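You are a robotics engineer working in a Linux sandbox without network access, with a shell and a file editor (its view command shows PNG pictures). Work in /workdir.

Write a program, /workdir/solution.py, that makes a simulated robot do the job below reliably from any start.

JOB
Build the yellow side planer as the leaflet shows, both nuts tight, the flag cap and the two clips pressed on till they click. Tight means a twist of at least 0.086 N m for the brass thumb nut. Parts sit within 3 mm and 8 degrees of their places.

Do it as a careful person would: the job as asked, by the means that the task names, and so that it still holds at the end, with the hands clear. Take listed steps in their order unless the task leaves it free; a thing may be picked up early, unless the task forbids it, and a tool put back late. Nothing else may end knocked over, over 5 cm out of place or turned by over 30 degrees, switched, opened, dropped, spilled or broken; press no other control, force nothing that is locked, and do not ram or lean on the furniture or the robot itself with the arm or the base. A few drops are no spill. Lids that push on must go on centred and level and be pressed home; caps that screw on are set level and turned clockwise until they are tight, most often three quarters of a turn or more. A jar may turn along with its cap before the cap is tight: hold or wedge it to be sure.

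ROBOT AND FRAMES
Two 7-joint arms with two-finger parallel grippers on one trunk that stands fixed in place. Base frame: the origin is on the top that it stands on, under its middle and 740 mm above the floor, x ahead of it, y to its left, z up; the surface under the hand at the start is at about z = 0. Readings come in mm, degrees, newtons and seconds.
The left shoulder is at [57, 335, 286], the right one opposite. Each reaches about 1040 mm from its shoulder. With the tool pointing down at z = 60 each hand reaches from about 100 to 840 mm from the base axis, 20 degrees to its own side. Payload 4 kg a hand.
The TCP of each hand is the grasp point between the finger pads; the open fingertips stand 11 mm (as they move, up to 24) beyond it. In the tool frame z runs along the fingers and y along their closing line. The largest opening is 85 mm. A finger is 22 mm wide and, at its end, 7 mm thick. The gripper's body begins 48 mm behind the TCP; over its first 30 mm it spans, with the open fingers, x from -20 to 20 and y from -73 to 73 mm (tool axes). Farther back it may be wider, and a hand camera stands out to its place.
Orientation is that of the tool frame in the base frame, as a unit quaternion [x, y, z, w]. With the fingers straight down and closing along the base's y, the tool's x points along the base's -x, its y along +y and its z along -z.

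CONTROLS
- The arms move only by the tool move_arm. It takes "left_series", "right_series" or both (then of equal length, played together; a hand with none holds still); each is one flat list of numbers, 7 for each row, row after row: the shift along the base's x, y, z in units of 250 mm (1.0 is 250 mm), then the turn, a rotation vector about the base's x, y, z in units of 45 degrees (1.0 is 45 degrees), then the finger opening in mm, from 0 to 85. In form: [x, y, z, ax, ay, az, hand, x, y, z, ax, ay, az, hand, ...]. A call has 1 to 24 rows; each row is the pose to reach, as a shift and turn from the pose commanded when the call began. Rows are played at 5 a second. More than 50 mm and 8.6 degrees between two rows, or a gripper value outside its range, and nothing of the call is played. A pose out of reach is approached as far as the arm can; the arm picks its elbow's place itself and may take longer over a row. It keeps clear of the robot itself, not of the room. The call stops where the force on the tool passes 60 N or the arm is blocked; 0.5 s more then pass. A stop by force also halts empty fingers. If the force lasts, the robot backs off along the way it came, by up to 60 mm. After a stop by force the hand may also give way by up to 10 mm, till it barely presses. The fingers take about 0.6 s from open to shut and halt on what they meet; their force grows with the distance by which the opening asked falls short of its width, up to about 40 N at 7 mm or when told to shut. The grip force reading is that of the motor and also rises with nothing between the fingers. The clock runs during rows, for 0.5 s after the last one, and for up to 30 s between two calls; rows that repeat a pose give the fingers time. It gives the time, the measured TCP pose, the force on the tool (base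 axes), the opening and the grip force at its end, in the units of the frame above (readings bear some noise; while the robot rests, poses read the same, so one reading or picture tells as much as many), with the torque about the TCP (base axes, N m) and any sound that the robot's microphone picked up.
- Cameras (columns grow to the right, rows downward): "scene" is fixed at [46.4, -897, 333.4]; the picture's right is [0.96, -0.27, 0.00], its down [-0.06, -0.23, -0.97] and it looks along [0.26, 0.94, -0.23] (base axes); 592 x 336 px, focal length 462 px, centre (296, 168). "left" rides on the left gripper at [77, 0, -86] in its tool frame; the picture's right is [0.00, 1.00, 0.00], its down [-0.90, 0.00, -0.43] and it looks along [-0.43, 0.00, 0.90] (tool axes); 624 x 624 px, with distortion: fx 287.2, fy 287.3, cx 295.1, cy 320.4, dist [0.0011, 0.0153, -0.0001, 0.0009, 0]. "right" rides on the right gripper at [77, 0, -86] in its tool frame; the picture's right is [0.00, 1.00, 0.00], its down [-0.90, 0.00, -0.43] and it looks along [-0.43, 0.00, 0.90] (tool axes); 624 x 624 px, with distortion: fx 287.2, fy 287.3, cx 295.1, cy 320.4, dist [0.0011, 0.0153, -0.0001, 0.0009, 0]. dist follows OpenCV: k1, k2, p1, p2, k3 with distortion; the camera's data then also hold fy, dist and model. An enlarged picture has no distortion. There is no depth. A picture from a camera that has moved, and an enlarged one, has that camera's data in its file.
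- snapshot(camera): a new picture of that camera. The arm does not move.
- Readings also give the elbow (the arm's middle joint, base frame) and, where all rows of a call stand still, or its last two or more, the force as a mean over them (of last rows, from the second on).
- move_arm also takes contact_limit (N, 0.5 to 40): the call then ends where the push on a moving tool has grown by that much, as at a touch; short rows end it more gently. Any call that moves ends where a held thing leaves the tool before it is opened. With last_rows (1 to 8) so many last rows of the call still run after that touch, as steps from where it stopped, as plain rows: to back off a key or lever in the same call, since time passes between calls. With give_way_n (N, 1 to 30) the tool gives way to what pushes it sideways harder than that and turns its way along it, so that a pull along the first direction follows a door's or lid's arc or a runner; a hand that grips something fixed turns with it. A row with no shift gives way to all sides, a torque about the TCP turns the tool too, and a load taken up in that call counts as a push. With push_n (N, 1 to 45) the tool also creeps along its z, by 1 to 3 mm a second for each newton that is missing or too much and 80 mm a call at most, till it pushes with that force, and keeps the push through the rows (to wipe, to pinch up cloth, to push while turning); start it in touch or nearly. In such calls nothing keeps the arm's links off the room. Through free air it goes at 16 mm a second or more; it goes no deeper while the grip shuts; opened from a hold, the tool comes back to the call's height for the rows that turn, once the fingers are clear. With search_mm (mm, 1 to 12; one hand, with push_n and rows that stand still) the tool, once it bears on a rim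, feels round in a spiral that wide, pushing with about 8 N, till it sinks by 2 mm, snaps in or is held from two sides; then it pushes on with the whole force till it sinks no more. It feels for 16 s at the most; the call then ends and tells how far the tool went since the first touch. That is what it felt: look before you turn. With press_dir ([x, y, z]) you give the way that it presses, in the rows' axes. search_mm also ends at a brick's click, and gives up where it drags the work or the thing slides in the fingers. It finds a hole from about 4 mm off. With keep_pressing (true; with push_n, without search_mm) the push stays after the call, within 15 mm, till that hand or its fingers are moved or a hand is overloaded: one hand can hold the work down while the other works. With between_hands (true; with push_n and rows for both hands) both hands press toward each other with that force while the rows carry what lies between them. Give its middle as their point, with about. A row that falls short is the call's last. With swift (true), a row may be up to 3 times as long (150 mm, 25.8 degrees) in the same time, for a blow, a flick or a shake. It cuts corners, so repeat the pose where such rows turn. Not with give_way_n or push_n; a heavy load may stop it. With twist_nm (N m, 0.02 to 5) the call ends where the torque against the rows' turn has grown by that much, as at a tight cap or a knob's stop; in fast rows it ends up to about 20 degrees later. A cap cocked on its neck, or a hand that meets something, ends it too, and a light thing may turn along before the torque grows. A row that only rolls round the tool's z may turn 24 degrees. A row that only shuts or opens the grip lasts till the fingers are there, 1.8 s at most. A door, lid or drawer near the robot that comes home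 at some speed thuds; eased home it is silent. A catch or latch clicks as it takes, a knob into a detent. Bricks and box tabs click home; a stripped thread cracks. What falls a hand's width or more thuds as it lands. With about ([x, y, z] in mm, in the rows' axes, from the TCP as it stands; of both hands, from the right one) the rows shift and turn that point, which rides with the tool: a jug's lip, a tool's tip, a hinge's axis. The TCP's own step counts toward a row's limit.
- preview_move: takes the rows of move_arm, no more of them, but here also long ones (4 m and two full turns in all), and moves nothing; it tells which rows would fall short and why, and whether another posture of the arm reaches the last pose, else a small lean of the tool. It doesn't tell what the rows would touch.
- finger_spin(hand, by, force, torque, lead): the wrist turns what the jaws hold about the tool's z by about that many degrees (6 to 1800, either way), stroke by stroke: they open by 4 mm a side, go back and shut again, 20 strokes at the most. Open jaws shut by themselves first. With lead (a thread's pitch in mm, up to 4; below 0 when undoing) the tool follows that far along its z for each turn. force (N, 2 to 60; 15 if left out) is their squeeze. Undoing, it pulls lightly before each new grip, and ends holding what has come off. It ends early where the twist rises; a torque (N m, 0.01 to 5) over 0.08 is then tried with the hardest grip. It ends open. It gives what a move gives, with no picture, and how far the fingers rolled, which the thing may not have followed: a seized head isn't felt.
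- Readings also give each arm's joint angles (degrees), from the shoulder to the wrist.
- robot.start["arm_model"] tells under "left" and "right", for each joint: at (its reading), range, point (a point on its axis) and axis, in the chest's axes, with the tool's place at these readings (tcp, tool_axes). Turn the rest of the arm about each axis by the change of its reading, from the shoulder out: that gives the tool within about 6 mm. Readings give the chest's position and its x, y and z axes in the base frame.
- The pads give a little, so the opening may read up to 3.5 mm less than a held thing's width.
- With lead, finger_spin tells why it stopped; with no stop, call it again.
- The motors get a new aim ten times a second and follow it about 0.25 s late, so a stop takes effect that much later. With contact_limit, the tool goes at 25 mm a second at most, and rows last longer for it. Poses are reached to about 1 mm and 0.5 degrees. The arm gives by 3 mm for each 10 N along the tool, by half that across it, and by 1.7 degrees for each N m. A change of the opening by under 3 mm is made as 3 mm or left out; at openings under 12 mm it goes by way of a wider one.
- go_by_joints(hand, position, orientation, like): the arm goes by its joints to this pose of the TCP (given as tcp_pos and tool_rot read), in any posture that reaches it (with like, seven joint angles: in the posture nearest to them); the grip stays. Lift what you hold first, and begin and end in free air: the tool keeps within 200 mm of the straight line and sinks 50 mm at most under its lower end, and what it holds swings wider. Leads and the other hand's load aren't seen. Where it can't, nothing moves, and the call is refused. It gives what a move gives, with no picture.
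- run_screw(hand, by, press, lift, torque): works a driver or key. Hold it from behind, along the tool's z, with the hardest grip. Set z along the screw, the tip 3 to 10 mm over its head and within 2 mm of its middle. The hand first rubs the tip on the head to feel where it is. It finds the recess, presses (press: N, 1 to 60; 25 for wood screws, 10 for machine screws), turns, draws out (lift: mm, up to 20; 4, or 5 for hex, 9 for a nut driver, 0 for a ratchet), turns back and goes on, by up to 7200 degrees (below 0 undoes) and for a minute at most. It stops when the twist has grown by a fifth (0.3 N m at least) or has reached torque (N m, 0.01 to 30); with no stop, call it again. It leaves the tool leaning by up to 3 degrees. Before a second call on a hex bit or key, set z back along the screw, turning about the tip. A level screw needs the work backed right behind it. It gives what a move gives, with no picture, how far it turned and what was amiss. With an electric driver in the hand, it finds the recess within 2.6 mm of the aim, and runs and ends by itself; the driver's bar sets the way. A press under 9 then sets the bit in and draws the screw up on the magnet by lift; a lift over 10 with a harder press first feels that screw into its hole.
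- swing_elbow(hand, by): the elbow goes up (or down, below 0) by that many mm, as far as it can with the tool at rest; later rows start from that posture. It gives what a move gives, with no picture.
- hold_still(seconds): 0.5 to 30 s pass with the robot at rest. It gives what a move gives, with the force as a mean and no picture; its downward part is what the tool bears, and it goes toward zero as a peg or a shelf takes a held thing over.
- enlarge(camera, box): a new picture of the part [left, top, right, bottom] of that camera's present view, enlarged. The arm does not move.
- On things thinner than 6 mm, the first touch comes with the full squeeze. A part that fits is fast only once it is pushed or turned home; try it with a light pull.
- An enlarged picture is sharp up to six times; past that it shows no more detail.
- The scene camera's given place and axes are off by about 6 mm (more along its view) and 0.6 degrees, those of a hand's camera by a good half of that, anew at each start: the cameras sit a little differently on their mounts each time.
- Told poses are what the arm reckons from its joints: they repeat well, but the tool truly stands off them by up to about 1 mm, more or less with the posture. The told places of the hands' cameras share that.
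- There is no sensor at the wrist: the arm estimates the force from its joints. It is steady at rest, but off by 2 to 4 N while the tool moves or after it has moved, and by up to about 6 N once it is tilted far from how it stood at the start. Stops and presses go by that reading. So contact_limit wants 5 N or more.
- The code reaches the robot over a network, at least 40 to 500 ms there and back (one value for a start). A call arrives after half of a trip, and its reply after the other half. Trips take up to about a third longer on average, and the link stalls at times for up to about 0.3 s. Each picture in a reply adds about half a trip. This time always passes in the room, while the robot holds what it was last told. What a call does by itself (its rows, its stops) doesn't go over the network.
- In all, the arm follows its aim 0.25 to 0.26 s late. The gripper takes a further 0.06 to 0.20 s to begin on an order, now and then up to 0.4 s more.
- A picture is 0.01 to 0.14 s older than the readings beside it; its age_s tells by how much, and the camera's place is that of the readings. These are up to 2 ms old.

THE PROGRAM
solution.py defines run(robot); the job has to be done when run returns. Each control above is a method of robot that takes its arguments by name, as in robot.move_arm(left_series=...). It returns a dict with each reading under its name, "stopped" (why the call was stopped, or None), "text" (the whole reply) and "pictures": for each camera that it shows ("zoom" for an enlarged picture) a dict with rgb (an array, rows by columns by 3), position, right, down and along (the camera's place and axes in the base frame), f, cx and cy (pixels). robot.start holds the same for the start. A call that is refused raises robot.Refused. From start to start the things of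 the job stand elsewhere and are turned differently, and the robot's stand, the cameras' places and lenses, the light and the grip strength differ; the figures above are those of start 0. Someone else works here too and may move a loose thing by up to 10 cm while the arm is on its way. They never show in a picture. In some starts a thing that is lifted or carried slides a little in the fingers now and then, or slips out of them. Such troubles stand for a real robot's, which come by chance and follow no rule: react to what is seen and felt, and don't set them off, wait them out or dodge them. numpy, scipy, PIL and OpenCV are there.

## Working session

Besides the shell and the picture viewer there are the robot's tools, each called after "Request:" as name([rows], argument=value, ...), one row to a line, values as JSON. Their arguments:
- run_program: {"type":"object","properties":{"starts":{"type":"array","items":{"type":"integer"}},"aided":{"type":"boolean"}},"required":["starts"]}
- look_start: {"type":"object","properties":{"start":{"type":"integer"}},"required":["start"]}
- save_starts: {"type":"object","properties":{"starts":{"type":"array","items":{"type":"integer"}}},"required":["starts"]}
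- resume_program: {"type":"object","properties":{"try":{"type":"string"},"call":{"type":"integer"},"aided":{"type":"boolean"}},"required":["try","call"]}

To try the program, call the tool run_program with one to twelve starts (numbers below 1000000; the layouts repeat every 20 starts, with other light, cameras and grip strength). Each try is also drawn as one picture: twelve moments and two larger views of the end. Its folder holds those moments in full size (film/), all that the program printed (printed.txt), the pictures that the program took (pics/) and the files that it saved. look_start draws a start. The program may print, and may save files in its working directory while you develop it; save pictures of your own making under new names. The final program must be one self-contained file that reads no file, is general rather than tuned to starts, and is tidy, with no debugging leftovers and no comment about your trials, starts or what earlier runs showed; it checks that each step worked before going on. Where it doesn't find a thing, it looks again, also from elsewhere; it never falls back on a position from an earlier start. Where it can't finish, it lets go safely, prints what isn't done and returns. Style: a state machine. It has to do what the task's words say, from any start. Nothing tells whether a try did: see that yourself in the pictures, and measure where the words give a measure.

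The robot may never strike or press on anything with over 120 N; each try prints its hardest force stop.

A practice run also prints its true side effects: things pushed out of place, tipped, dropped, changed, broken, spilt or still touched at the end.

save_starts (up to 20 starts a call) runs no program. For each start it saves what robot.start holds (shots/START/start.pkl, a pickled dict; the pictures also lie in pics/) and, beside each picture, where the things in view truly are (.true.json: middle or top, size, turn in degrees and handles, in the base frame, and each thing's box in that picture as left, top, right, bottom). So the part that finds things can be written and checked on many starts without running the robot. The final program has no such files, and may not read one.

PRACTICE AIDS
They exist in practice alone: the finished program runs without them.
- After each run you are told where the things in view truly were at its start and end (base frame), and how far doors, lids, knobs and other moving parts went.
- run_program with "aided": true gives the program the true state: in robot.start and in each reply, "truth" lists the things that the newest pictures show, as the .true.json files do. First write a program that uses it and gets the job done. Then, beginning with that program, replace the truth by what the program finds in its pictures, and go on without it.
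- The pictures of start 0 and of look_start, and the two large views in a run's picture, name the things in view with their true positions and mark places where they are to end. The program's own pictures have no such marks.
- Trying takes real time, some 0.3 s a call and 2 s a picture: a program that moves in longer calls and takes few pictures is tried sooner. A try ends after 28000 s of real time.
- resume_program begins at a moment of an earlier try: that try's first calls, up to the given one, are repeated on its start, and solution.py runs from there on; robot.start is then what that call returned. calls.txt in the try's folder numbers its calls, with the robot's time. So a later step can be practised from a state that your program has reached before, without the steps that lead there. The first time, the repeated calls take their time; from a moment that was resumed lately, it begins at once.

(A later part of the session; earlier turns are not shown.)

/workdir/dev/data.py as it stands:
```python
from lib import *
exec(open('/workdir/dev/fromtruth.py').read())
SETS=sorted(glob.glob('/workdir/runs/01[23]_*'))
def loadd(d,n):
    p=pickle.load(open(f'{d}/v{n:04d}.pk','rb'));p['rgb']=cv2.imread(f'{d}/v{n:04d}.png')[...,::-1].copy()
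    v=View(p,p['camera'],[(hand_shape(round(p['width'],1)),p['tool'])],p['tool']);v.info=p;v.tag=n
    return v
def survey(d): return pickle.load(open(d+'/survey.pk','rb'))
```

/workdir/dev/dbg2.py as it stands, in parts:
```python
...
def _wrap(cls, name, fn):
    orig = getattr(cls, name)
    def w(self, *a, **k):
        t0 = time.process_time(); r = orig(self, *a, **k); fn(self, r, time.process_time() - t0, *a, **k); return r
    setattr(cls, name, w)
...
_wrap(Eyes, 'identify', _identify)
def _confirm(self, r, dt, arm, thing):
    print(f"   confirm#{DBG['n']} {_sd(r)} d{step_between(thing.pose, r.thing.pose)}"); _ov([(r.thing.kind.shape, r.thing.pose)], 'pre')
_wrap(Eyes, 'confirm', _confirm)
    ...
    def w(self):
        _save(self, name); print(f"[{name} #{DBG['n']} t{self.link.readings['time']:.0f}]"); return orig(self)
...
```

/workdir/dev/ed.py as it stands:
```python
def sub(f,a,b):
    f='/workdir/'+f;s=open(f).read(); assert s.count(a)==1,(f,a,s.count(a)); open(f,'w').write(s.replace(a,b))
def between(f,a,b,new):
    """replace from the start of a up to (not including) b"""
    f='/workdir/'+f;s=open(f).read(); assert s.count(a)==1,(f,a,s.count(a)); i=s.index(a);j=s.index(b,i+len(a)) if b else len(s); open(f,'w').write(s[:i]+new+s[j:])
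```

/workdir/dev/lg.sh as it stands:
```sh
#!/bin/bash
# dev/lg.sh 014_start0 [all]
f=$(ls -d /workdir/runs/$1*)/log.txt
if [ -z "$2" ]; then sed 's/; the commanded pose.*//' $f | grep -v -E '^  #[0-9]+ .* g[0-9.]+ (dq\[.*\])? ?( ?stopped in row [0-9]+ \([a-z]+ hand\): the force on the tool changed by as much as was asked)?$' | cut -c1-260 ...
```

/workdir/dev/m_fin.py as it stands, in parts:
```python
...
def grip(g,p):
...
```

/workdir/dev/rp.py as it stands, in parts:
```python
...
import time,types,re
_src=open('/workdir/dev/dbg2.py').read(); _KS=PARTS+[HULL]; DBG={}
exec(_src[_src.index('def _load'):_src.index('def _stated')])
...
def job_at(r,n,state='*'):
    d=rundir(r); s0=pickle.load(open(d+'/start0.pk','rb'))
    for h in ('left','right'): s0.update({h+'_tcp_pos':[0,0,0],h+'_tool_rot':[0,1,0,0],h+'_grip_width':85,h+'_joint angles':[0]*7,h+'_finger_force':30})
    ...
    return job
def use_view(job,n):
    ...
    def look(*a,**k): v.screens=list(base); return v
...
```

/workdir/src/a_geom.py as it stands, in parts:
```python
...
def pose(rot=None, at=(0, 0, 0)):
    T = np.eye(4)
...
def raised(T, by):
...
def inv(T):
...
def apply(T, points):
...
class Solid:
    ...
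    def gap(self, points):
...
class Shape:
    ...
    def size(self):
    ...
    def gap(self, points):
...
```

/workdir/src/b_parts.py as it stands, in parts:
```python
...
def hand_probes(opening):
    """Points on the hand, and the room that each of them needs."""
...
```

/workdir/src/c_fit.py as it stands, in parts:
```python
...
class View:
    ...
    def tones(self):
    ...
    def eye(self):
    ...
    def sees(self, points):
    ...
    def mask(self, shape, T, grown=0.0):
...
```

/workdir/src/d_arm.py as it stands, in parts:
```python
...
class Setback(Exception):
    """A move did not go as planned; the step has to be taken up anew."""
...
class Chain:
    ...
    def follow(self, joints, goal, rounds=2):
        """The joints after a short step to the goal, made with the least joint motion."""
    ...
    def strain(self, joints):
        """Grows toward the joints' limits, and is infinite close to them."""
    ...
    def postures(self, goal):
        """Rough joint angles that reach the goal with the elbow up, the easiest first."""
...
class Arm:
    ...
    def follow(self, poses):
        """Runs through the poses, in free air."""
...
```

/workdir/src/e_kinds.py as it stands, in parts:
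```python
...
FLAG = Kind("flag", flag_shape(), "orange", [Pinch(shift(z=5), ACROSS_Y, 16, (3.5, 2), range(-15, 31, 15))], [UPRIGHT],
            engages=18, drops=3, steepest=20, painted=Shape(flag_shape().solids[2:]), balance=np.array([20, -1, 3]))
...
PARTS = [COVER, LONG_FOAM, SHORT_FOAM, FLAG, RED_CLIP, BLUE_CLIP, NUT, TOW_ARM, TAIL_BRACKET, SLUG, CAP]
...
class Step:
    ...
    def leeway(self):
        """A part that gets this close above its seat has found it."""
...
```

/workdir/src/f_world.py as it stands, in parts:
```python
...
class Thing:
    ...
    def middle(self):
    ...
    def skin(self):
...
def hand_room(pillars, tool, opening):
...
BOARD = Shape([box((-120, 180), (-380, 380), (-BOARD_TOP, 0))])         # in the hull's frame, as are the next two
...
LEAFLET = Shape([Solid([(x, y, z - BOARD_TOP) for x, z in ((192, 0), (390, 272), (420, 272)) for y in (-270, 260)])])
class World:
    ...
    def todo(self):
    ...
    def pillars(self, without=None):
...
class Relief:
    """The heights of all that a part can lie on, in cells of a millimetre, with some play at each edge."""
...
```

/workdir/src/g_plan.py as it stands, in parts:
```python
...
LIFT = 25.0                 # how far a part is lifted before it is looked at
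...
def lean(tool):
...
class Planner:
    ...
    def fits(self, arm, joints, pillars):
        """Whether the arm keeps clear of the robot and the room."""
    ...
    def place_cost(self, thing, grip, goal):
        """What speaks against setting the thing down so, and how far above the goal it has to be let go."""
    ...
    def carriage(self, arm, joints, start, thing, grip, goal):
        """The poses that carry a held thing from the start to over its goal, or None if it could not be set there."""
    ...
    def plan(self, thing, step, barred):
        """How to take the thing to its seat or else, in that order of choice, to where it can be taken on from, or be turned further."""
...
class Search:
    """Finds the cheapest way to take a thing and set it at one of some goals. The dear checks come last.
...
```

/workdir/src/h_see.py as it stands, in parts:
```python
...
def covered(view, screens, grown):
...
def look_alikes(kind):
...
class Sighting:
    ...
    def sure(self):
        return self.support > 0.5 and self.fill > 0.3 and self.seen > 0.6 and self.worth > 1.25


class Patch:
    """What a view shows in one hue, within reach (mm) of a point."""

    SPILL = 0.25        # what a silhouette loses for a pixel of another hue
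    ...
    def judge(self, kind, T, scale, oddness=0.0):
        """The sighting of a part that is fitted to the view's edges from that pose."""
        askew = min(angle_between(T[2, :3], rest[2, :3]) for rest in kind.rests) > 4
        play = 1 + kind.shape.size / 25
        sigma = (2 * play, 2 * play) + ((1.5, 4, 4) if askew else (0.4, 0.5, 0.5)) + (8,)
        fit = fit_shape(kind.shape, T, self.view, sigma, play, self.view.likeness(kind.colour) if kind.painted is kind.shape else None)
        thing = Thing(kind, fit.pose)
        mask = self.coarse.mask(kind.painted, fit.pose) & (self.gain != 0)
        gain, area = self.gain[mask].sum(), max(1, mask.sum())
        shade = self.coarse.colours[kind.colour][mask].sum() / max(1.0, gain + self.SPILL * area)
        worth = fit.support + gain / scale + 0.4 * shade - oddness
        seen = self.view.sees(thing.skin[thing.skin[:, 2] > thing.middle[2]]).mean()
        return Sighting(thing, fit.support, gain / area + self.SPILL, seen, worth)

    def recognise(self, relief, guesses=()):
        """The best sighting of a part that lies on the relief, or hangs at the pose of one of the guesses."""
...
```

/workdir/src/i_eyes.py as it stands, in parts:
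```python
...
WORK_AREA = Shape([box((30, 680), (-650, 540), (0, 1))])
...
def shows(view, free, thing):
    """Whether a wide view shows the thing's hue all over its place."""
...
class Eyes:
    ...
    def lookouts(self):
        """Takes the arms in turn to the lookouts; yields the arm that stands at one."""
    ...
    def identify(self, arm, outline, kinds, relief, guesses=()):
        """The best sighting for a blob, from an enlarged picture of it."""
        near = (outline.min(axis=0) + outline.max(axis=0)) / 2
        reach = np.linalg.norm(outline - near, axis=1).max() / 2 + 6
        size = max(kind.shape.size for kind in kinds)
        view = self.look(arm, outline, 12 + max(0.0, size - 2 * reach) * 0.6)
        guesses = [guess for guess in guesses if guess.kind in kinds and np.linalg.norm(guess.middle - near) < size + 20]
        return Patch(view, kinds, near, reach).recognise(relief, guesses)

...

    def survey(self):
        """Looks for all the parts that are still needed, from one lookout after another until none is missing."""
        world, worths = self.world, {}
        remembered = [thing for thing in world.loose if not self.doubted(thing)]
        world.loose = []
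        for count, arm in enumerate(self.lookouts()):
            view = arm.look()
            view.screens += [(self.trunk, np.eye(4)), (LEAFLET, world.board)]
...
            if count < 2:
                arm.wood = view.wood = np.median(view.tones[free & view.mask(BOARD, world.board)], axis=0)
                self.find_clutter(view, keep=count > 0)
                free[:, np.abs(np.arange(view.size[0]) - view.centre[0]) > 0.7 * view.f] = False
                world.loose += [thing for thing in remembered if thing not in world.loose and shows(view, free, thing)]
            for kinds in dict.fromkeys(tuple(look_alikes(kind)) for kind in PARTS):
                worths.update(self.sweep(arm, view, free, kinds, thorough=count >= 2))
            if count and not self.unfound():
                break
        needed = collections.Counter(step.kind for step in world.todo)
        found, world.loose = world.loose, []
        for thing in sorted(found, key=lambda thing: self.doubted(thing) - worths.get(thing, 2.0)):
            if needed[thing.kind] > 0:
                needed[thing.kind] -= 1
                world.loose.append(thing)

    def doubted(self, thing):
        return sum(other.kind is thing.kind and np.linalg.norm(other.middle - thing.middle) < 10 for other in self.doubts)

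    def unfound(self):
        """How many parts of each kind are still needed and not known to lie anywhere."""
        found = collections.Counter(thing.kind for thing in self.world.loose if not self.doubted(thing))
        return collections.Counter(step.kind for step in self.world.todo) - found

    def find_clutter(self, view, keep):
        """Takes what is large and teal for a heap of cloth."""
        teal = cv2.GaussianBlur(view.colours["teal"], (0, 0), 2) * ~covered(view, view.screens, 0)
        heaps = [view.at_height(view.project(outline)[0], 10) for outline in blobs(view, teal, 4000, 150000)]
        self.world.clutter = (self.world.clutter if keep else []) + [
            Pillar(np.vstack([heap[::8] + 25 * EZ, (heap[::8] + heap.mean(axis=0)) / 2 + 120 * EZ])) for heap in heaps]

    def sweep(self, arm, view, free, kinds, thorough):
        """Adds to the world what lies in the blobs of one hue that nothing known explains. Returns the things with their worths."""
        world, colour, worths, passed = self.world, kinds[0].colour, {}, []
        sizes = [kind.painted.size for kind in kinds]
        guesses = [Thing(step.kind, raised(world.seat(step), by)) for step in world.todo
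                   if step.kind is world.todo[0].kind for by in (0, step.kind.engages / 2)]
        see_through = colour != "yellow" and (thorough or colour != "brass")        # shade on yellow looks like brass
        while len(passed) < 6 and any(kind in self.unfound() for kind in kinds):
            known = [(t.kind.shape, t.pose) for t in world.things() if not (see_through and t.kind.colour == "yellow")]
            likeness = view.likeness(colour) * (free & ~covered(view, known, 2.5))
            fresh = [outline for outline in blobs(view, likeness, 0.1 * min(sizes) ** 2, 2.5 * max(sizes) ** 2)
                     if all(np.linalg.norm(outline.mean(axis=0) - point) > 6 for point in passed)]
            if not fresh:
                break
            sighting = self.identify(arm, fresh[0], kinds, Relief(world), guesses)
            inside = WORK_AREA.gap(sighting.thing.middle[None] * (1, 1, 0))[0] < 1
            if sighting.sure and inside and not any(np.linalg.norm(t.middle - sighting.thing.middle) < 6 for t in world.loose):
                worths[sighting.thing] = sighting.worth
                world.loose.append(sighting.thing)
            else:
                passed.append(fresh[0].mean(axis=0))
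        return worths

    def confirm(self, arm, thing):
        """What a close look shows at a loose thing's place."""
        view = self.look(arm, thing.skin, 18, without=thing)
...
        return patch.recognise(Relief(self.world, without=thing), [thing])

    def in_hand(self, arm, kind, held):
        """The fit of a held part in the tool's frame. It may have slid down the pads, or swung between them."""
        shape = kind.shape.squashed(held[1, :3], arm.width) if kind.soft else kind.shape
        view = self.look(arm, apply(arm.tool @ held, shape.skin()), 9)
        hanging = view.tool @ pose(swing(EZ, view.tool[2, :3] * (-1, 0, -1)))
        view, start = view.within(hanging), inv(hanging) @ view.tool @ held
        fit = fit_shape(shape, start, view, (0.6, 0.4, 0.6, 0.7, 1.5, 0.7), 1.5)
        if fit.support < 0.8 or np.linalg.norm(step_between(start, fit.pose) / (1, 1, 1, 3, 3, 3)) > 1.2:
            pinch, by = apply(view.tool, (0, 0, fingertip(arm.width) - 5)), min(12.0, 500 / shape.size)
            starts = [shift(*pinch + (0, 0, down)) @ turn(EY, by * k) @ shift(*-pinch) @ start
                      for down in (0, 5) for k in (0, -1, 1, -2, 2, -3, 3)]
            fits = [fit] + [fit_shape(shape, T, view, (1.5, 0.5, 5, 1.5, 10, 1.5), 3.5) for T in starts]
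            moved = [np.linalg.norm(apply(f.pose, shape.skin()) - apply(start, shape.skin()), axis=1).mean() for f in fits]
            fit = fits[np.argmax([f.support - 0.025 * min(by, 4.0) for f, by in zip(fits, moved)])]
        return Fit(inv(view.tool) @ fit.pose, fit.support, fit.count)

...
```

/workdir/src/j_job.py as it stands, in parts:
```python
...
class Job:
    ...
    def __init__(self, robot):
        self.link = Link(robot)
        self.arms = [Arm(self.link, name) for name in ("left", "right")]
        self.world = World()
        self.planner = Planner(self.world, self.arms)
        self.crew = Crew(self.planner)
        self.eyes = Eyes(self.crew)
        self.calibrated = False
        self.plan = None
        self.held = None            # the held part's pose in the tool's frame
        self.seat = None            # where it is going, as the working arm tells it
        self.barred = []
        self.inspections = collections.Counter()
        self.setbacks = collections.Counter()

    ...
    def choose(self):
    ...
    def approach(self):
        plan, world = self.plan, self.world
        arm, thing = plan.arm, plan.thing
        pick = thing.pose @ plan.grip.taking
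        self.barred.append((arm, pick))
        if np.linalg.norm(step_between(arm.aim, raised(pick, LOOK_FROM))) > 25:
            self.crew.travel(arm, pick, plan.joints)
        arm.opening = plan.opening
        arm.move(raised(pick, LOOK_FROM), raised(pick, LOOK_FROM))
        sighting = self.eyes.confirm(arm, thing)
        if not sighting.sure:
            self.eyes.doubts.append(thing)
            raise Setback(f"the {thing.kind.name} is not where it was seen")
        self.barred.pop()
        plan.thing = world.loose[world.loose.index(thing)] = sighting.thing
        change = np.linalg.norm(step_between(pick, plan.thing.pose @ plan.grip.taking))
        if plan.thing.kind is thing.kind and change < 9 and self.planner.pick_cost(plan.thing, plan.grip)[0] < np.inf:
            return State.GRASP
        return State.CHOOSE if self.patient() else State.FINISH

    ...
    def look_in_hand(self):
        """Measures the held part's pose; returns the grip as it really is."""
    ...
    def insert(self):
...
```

```bash
cd /workdir && dev/lg.sh 019_start21 | grep -E "nut" | cut -c1-140 | tail; cat > dev/t_np.py <<'EOF'
from rp import *
import sys
job=job_at(sys.argv[1],int(sys.argv[2]),'CHOOSE'); w=job.world; step=w.todo[0]
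for t in w.loose: print(t.kind.name,t.middle.round(1),t.pose[2,:3].round(2))
cnt=collections.Counter()
for nm in ('reach_pick','clear_pick','stand_at_pick','clear_place','confirm'):
    def mkw(nm,o):
        def f(self,*a): cnt[nm]+=1; return o(self,*a)
        return f
    setattr(Search,nm,mkw(nm,getattr(Search,nm)))
_r=Search.run
def run_(self):
    cnt.clear(); t=time.time(); p=_r(self)
    if self.dearest>6: print(len(self.goals),self.cramped,dict(cnt),self.failures.total(),p and (p.arm.name,round(p.cost,1),lean(p.thing.pose@p.grip.taking),lean(p.goal.pose@p.grip.tool)),f'{time.time()-t:.1f}s')
    return p
Search.run=run_
p=job.planner.choose([t for t in w.loose if t.kind is step.kind],step,[])
EOF
grep -a "^\[CHOOSE" runs/019_start21/log.txt | tail -6; python3 dev/t_np.py 019_start21 330
```

```text
   id#358 thumb nut[ 392.7 -186.2   32.3] up[ 0.  0. -1.] s0.53 f0.80 v1.00 w1.63 0.7s
== NO PLAN thumb nut 12s
CHOOSE: the thumb nut lies where no hand can take it
   id#365 thumb nut[ 392.6 -186.3   32.3] up[ 0.  0. -1.] s0.51 f0.82 v1.00 w1.64 0.7s
== NO PLAN thumb nut 13s
CHOOSE: the thumb nut lies where no hand can take it
   id#372 thumb nut[ 392.7 -186.    32.3] up[ 0.  0. -1.] s0.50 f0.82 v1.00 w1.63 0.6s
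== NO PLAN thumb nut 13s
CHOOSE: the thumb nut lies where no hand can take it
Not done: thumb nut, flag, flag cap, red clip, blue clip
[CHOOSE #292 t558]
[CHOOSE #345 t773]
[CHOOSE #354 t814]
[CHOOSE #361 t861]
[CHOOSE #368 t907]
[CHOOSE #375 t954]
thumb nut [415.1  43.8  24.3] [-0.  0.  1.]
red clip [ 198.3 -247.7   20.3] [-0.76 -0.12 -0.64]
blue clip [ 166.9 -291.9    7.5] [-1.    0.01 -0.03]
flag [ 375.4 -236.8   39.1] [-0.08  0.01  1.  ]
flag cap [ 200.1 -131.8    6. ] [ 0. -0.  1.]
thumb nut [ 392.7 -186.4   32.3] [ 0.  0. -1.]
24 False {'reach_pick': 96, 'clear_pick': 69, 'stand_at_pick': 33, 'clear_place': 122, 'confirm': 1} 0 ('left', np.float64(0.4), 0.010087679748507376, 0.0) 1.4s
24 False {} 0 None 0.1s
```

```bash
cd /workdir && cat > /tmp/e3.py <<'EOF'
import sys; sys.path.insert(0,'/workdir/dev')
from ed import *
sub('src/h_see.py','''        seen = self.view.sees(thing.skin[thing.skin[:, 2] > thing.middle[2]]).mean()
''','''        paint = apply(fit.pose, kind.painted.skin())
        seen = self.view.sees(paint[paint[:, 2] >= paint[:, 2].mean()]).mean()
''')
sub('src/h_see.py','''self.seen > 0.6 and self.worth > 1.25
''','''self.seen > 0.6 and self.worth > 1.25

    @property
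    def firm(self):
        return self.sure and self.support > 0.6 and self.worth > 1.65
''')
sub('src/i_eyes.py','''        view = self.look(arm, outline, 12 + max(0.0, size - 2 * reach) * 0.6)
''','''        view = self.look(arm, outline, 12 + max(0.0, size - 2 * reach) * (0.6 if kinds[0] is not FLAG else 1.1))
''')
between('src/i_eyes.py','    def survey(self):','    def find_clutter','''    def survey(self):
        """Looks for all the parts that are still needed, from one lookout after another until none is missing.

        Faint sightings count only where no lookout gives a better one.
        """
        world = self.world
        remembered = [thing for thing in world.loose if not self.doubted(thing)]
        world.loose, faint = [], []
        for count, arm in enumerate(self.lookouts()):
            view = arm.look()
            view.screens += [(self.trunk, np.eye(4)), (LEAFLET, world.board)]
            free = view.mask(WORK_AREA, np.eye(4)) & ~covered(view, view.screens, 6)
            if count < 2:
                arm.wood = view.wood = np.median(view.tones[free & view.mask(BOARD, world.board)], axis=0)
                self.find_clutter(view, keep=count > 0)
                free[:, np.abs(np.arange(view.size[0]) - view.centre[0]) > 0.7 * view.f] = False
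                world.loose += [thing for thing in remembered if self.is_wanted(thing) and shows(view, free, thing)]
            for kinds in dict.fromkeys(tuple(look_alikes(kind)) for kind in PARTS):
                faint += self.sweep(arm, view, free, kinds, thorough=count >= 2)
            if count and not self.unfound():
                break
        for sighting in sorted(faint, key=lambda sighting: 0.4 * self.doubted(sighting.thing) - sighting.worth):
            if self.is_wanted(sighting.thing):
                world.loose.append(sighting.thing)

    def doubted(self, thing):
        return sum(other.kind is thing.kind and np.linalg.norm(other.middle - thing.middle) < 10 for other in self.doubts)

    def unfound(self):
        """How many parts of each kind are still needed and not known to lie anywhere."""
        world = self.world
        return collections.Counter(step.kind for step in world.todo) - collections.Counter(thing.kind for thing in world.loose)

    def is_wanted(self, thing):
        """Whether the thing is of a missing kind, and lies on the table where no known one does."""
        overlaps = [(other.kind.shape.gap(apply(inv(other.pose), thing.skin)) < 1).mean() for other in self.world.loose]
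        return thing.kind in self.unfound() and max(overlaps, default=0) < 0.3 and WORK_AREA.gap(thing.middle[None] * (1, 1, 0))[0] < 1

''')
between('src/i_eyes.py','    def sweep(self','        sizes = ','''    def sweep(self, arm, view, free, kinds, thorough):
        """Adds to the world what lies in the blobs of one hue that nothing known explains. Returns the faint sightings."""
        world, colour, faint, passed = self.world, kinds[0].colour, [], []
''')
between('src/i_eyes.py','            inside = WORK_AREA','    def confirm(self','''            if sighting.firm and not self.doubted(sighting.thing) and self.is_wanted(sighting.thing):
                world.loose.append(sighting.thing)
            else:
                passed.append(fresh[0].mean(axis=0))
                faint += [sighting] * sighting.sure
        return faint

''')
between('src/i_eyes.py','    def confirm(self','    def in_hand','''    def confirm(self, arm, thing):
        """The loose thing as a close look shows it, or None."""
        view = self.look(arm, thing.skin, 18, without=thing)
        patch = Patch(view, [thing.kind], apply(thing.pose, thing.kind.painted.middle), 10)
        sighting = patch.recognise(Relief(self.world, without=thing), [thing])
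        return sighting.thing if sighting.sure or min(sighting.support, sighting.seen) > 0.8 else None

''')
sub('src/j_job.py','''        sighting = self.eyes.confirm(arm, thing)
        if not sighting.sure:''','''        seen = self.eyes.confirm(arm, thing)
        if seen is None:''')
sub('src/j_job.py','''world.loose.index(thing)] = sighting.thing''','''world.loose.index(thing)] = seen''')
sub('src/j_job.py','''if plan.thing.kind is thing.kind and change < 9''','''if change < 9''')
sub('src/j_job.py','''            self.barred = []
            raise Setback(f"the {step''','''            self.barred = []
            self.eyes.doubts += things
            raise Setback(f"the {step''')
sub('dev/dbg2.py','''def _confirm(self, r, dt, arm, thing):
''','''_recs = []
_wrap(Patch, 'recognise', lambda self, r, *a, **k: _recs.append(r))
def _confirm(self, r, dt, arm, thing):
    r = _recs[-1]
''')
EOF
python3 /tmp/e3.py; cat > dev/t_carry.py <<'EOF'
from rp import *
import sys
n=int(sys.argv[2]); job=job_at(sys.argv[1],n-1,'CARRY'); arm,v=use_view(job,n); pl=job.planner; plan=job.plan
g0=plan.grip; grip=job.look_in_hand()
for g in (g0,grip):
    others=job.world.pillars(without=plan.thing); tool=plan.goal.pose@g.tool
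    print('room',[hand_room(others,tool,g.width+gap) for gap in (0,8)],pl.place_cost(plan.thing,g,plan.goal),lean(tool))
    print('carriage',pl.carriage(arm,arm.joints,arm.aim,plan.thing,g,plan.goal) is not None, arm.joints, arm.chain.follow(plan.joints,raised(plan.thing.pose@g0.taking,LIFT),3))
    P,need=hand_probes(round(g.width+8)); P=apply(tool,P)
    gaps=np.array([p.gap(P)-need for p in others]); i,j=np.unravel_index(gaps.argmin(),gaps.shape); print(gaps.min(),others[i].low,others[i].high,hand_probes(round(g.width+8))[0][j])
EOF
python3 dev/t_carry.py 019_start0 478; python3 dev/t_carry.py 019_start0 464
```

```text
room [4.0, 4.0] (np.float64(0.0), np.float64(0.0)) 60.00000000000006
carriage True [ 73.3  52.3   9.9  78.6  30.5  41.8 -89.7] [ 67.46  52.52  -0.98  77.92  41.8   45.75 -97.08]
7.263106478721622 [ 335.68 -116.97  -61.55] [ 347.7  -104.95   65.8 ] [ 10.96 -11.5   19.03]
room [4.0, 4.0] (np.float64(0.0), np.float64(0.0)) 60.688774581229325
carriage False [ 73.3  52.3   9.9  78.6  30.5  41.8 -89.7] [ 67.46  52.52  -0.98  77.92  41.8   45.75 -97.08]
6.963675204292909 [ 335.68 -116.97  -61.55] [ 347.7  -104.95   65.8 ] [10.96 11.5  19.03]
room [4.0, 4.0] (np.float64(0.0), np.float64(0.0)) 60.00000000000006
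carriage True [  44.8   37.7   38.5  133.6    7.8   33.9 -126.5] [  44.66   38.03   38.13  133.87    7.95   33.27 -127.08]
7.263106478721622 [ 335.68 -116.97  -61.55] [ 347.7  -104.95   65.8 ] [ 10.96 -11.5   19.03]
room [4.0, 4.0] (np.float64(0.0), np.float64(0.0)) 60.214448625055
carriage False [  44.8   37.7   38.5  133.6    7.8   33.9 -126.5] [  44.66   38.03   38.13  133.87    7.95   33.27 -127.08]
7.033364917359504 [ 335.68 -116.97  -61.55] [ 347.7  -104.95   65.8 ] [ 10.96 -11.5   19.03]
```

```bash
cd /workdir && cat >> dev/t_carry.py <<'EOF'
def glide(self, arm, joints, poses, pillars):
    worst=[99,99,0]
    for k, goal in enumerate(poses):
        before, joints = joints, arm.chain.follow(joints, goal)
        sp=np.minimum(joints-arm.chain.limits[:,0],arm.chain.limits[:,1]-joints)
        worst=[min(worst[0],sp.min()),min(worst[1],self.leeway(arm,joints)),max(worst[2],np.abs(joints-before).max())]
        if np.abs(joints - before).max() > 22 or arm.chain.strain(joints) == np.inf or ((len(poses) - 1 - k) % 2 == 0 and not self.fits(arm, joints, pillars)):
            print('  fail',k,len(poses),joints.round(0),np.round(worst,1),self.fits(arm,joints,pillars)); return None
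    print('  ok',len(poses),joints.round(0),np.round(worst,1)); return joints
Planner.glide=glide
for g in (g0,grip): print(pl.carriage(arm,arm.joints,arm.aim,plan.thing,g,plan.goal) is not None)
print([j.round(0) for j in pl.postures(arm,plan.goal.pose@grip.tool,job.world.pillars())]); print(arm.chain.limits.T)
EOF
python3 dev/t_carry.py 019_start0 478 | tail -n +7
```

```text
  ok 2 [ 73.  48.   9.  77.  29.  47. -87.] [67.5 99.   2.8]
  ok 24 [ 13.  64. -16.  68. -10. 104. -25.] [13.3 53.1  3.8]
  ok 1 [ 14.  66. -15.  68. -10. 102. -24.] [15.2 53.1  2.4]
True
  ok 2 [ 73.  48.   9.  77.  30.  47. -87.] [67.4 99.   2.8]
  ok 24 [ 13.  64. -16.  68. -10. 104. -25.] [12.6 50.6  3.9]
  fail 0 1 [ 14.  67. -15.  67. -10. 102. -24.] [14.5 50.6  2.4] False
False
[]
[[-175. -126. -175.    2. -175. -117. -175.]
 [ 175.  126.  175.  145.  175.  117.  175.]]
```

```bash
cd /workdir && dev/lg.sh 019_start25 all | sed -n '/== slug\[384.8/,/SURVEY/p' | cut -c1-250 | head -40; dev/lg.sh 019_start24 all | grep -A8 -B6 "^  #365" | cut -c1-200; grep -a -A2 "thumb nut\[" runs/019*/log.txt | head -0; for r in 0 21 24 25; do dev/lg.sh 019_start$r | grep -B3 -E "^\[(SCREW|PRESS)" | grep -E "feel|^\[" | cut -c1-70 | paste - - ; done
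```

```text
== slug[384.8 281.9  27. ] up[-0. -0.  1.] l c0.1 lean 0/0 w15/27 g0.0   4s
[APPROACH #52 t195]
  #53 t209 go_by_ l  p[384.7 282.1 216.8] F[-1.6 -0.2  1.5] M[0.05, -0.41, 0.1] w85.3 g0.1 dq[ 2.8 -0.3  3.2 -0.  -0.7  0.3  0.7] 
  #54 t211 move_a5 l  p[385.  282.7 110.3] F[-0.5  1.6  1.3] M[-0.47, -0.18, 0.04] w27.4 g0.0  
   confirm#55 slug[383.6 282.7  27. ] up[ 0. -0.  1.] s0.78 f0.68 v1.00 w1.71 d[-1.2  0.7  0.  -0.  -0.1  0.3]
[GRASP #55 t211]
  #56 t213 move_a1 l  p[383.5 283.  100.3] F[-1.  -0.1  1.8] M[-0.11, -0.24, 0.0] w27.4 g0.0  
  #57 t215 move_a9 l {'contact_limit': 10.0} p[383.7 283.1  55. ] F[-0.3  1.1  3.6] M[-0.18, -0.07, 0.1] w27.4 g0.0  
   feel#57 free d[-0.1 -0.  -0.1  0.   0.1 -0.2] F[-0.3  1.1  3.6]
  #58 t216 move_a1 l  p[383.7 283.2  55.2] F[-0.2  1.   3.9] M[-0.17, -0.07, 0.1] w14.8 g30.9  
  #59 t218 move_a4 l  p[384.1 283.   80.1] F[-1.4  0.4 -1.5] M[0.0, -0.27, 0.08] w14.8 g30.6  
[CARRY #59 t218]
   inhand#60 d[ 0.6  0.1  0.3 -0.   0.4  0. ] s0.93 n134 w14.8 0.1s
  #61 t224 move_a20 l  p[298.  -80.1  83.7] F[-2.  -1.3  2.2] M[0.3, -0.25, 0.26] w14.8 g31.1  
[INSERT #61 t224]
   base#62 d[-0.9 -0.1 -0.5  0.   0.1 -0.1] s0.98/0.98 n341
   inhand#63 d[0.1 0.  0.  0.  0.7 0. ] s0.93 n134 w14.8 0.1s
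  #64 t226 move_a3 l  p[298.1 -80.5  72.8] F[-0.7 -0.4  1.7] M[0.07, -0.01, 0.34] w14.8 g30.7  
  #65 t228 move_a6 l {'contact_limit': 8.0} p[297.9 -80.6  68.6] F[-0.6  1.4  0.4] M[-0.23, -0.16, 0.22] w14.8 g30.7  stopped in row 5 (left hand): the force on the tool changed by as much as was asked
   feel#65 hit d[-0.5 -0.5 12.2 -0.1 -0.3  0.2] F[-0.6  1.4  0.4]
   inhand#66 d[-0.4 -0.2  0.1 -0.1 -1.2  0. ] s0.91 n135 w14.8 0.1s
  #67 t247 move_a1 l {'push_n': 12, 'search_mm': 4, 'press_dir': [0, 0, -1]} p[298.4 -76.3  58.5] F[-10.1  -3.3   9.4] M[-0.17, -0.48, 0.24] w14.8 g30.8  the left tool went since the first touch: [-0.2, 3.9, -0.7]
   inhand#68 d[-0.1  0.  -0.1 -0.   0.3  0. ] s0.90 n74 w14.8 0.1s
[RELEASE #68 t247]
  #69 t249 move_a1 l  p[298.4 -76.3  58.4] F[-3.1 -0.3  1.1] M[-0.13, -0.63, 0.17] w23.8 g0.2  
  #70 t250 move_a3 l  p[302.  -72.8  98.9] F[-1.8  1.  -1.3] M[-0.11, -0.33, 0.0] w23.8 g0.3  
RELEASE: the left arm was stopped: it fell short
[RECOVER #70 t250]
[SURVEY #70 t250]
   base#360 d[-0.2  0.1 -0.9 -0.1 -0.  -0. ] s0.99/0.99 n168
   inhand#361 d[ 0.   0.  -0.1  0.  -0.1  0. ] s0.95 n102 w17.3 0.1s
  #362 t998 move_a3 l  p[ 343.3 -149.6   93.4] F[ 0.2  0.3 -0.4] M[-0.15, 0.09, 0.04] w17.3 g38.8  
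  #363 t1000 move_a6 l {'contact_limit': 8.0} p[ 343.3 -149.1   88.3] F[ 0.1  0.  -0.3] M[-0.08, 0.14, 0.06] w17.3 g39.0  stopped in row 5 (left hand): the force on the tool changed by as much as was 
   feel#363 hit d[ 0.3  0.1 11.   0.  -0.1 -0.1] F[ 0.1  0.  -0.3]
   inhand#364 d[ 0.1 -0.  -0.1  0.  -0.  -0. ] s0.96 n102 w17.3 0.1s
  #365 t1008 move_a1 l {'push_n': 12, 'search_mm': 4, 'press_dir': [0, 0, -1]} p[ 343.1 -145.7   85. ] F[-1.5 -0.8 -0.4] M[0.0, -0.07, 0.05] w17.3 g39.0  the left tool went since the first touch: [-0.
   inhand#366 d[ 0.  -0.  -0.1  0.   0.1 -0. ] s0.96 n102 w17.3 0.1s
[SCREW #366 t1008]
  #367 t1011 move_a4 l  p[ 343.4 -145.9   84.9] F[-0.4 -1.1  1.2] M[-0.05, 0.01, -0.02] w18.0 g17.1  
  #368 t1012 move_a1 l  p[ 343.4 -145.9   84.9] F[ 0.2 -1.2  1.1] M[-0.01, 0.02, -0.01] w24.0 g0.0  
  #369 t1012 move_a1 l  p[ 343.8 -148.4   82.9] F[-0.3 -1.6  0.6] M[0.03, -0.04, 0.04] w24.0 g0.1  
  #370 t1021 move_a24 l  p[ 343.3 -148.9   82.4] F[-1.4 -0.9  1.5] M[0.17, -0.21, 0.07] w23.5 g0.1  
  #371 t1031 move_a24 l  p[ 343.8 -148.    82.1] F[-0.4  0.4 -1.1] M[-0.12, -0.03, 0.05] w23.5 g0.1  
  #372 t1039 move_a24 l  p[ 344.  -148.4   81.7] F[-0.9 -0.1  1.2] M[-0.11, -0.17, 0.07] w24.0 g0.2  
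   feel#293 hit d[ 0.5  0.1  8.1  0.2 -0.2 -0.2] F[-0.2  1.  -0.5]	[SCREW #294 t736]
   feel#344 hit d[-0.3  0.1  8.4  0.1  0.1  0.2] F[-0.8 -0.3 -0.1]	[SCREW #345 t957]
   feel#415 hit d[-0.4 -0.3  4.2  0.2  0.1  0.2] F[-0.2 -0.5  1.5]	[PRESS #416 t1218]
[PRESS #446 t1274]	
   feel#307 hit d[ 0.1 -0.2  8.2  0.3 -0.   0. ] F[-0.1  1.6  0. ]	[SCREW #308 t581]
   feel#268 hit d[-0.1  0.7  8.  -0.1  0.  -0.1] F[-1.  -0.1  1.5]	[SCREW #269 t598]
[SCREW #366 t1008]	   feel#503 hit d[-0.2 -0.2  4.   0.1  0.1 -0.2] F[-0.5 -0.9  2.6]
[PRESS #504 t1556]	   feel#528 hit d[ 0.3  0.2  4.3 -0.2  0.2  0.1] F[-0.6  1.6  0.2]
[PRESS #529 t1601]	   feel#569 hit d[-0.5 -0.2  4.3  0.2 -0.2  0. ] F[ 0.4  2.7 -0.3]
[PRESS #570 t1680]	
   feel#322 hit d[ 0.2  0.   7.9  0.  -0.1  0.1] F[-3.3  0.7  0.6]	[SCREW #323 t759]
   feel#373 hit d[ 1.1  0.5  7.1  0.1 -0.3  0.1] F[-1.4  1.3  2.1]	[SCREW #374 t985]
   feel#446 hit d[ 0.5 -0.4  4.9  0.  -0.  -0.1] F[-1.1  0.7  3.5]	[PRESS #447 t1261]
   feel#475 hit d[-0.2  0.1  4.   0.2 -0.1  0. ] F[ 1.5 -2.3  1.3]	[PRESS #476 t1318]
   feel#531 hit d[ 0.2 -0.2  4.3 -0.1 -0.1 -0.2] F[-2.9  0.6  2.8]	[PRESS #532 t1463]
```

```bash
cd /workdir && ls && wc -l src/*.py && ls dev runs
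```

```text
dev
pics
runs
shots
solution.py
src
start0
v
   203 src/a_geom.py
   123 src/b_parts.py
   240 src/c_fit.py
   221 src/d_arm.py
   147 src/e_kinds.py
   164 src/f_world.py
   336 src/g_plan.py
   122 src/h_see.py
   244 src/i_eyes.py
   347 src/j_job.py
  2147 total
dev:
base0.py
build.py
data.py
dbg2.py
debug.py
ed.py
exp1.py
exp2.py
exp3.py
exp4.py
exp5.py
exp6.py
exp7.py
exp8.py
explib.py
fromtruth.py
he.pk
hull.pk
lg.sh
lib.py
log.sh
m.py
m_fin.py
m_flag.py
m_foam.py
m_he.py
m_hole.py
m_hull.py
m_ik.py
m_parts.py
m_parts2.py
m_parts3.py
m_room.py
mont.py
rect.py
rp.py
sm.py
st.py
t_cal.py
t_carry.py
t_col.py
t_col2.py
t_dark.py
t_foam.py
t_full.py
t_hand.py
t_kin.py
t_np.py
t_plan.py
t_rec.py
t_why.py
truth.py

runs:
002_start0
003_start0
004_start0
005_start0
006_start0
007_start0
008_start0
009_start0
010_start0
011_start0
012_start21
012_start24
013_start23
013_start25
013_start30
013_start32
013_start35
013_start36
014_start0
014_start21
014_start24
015_start0
016_start0
017_start0
017_start21
017_start24
018_start24
019_start0
019_start21
019_start24
019_start25
```

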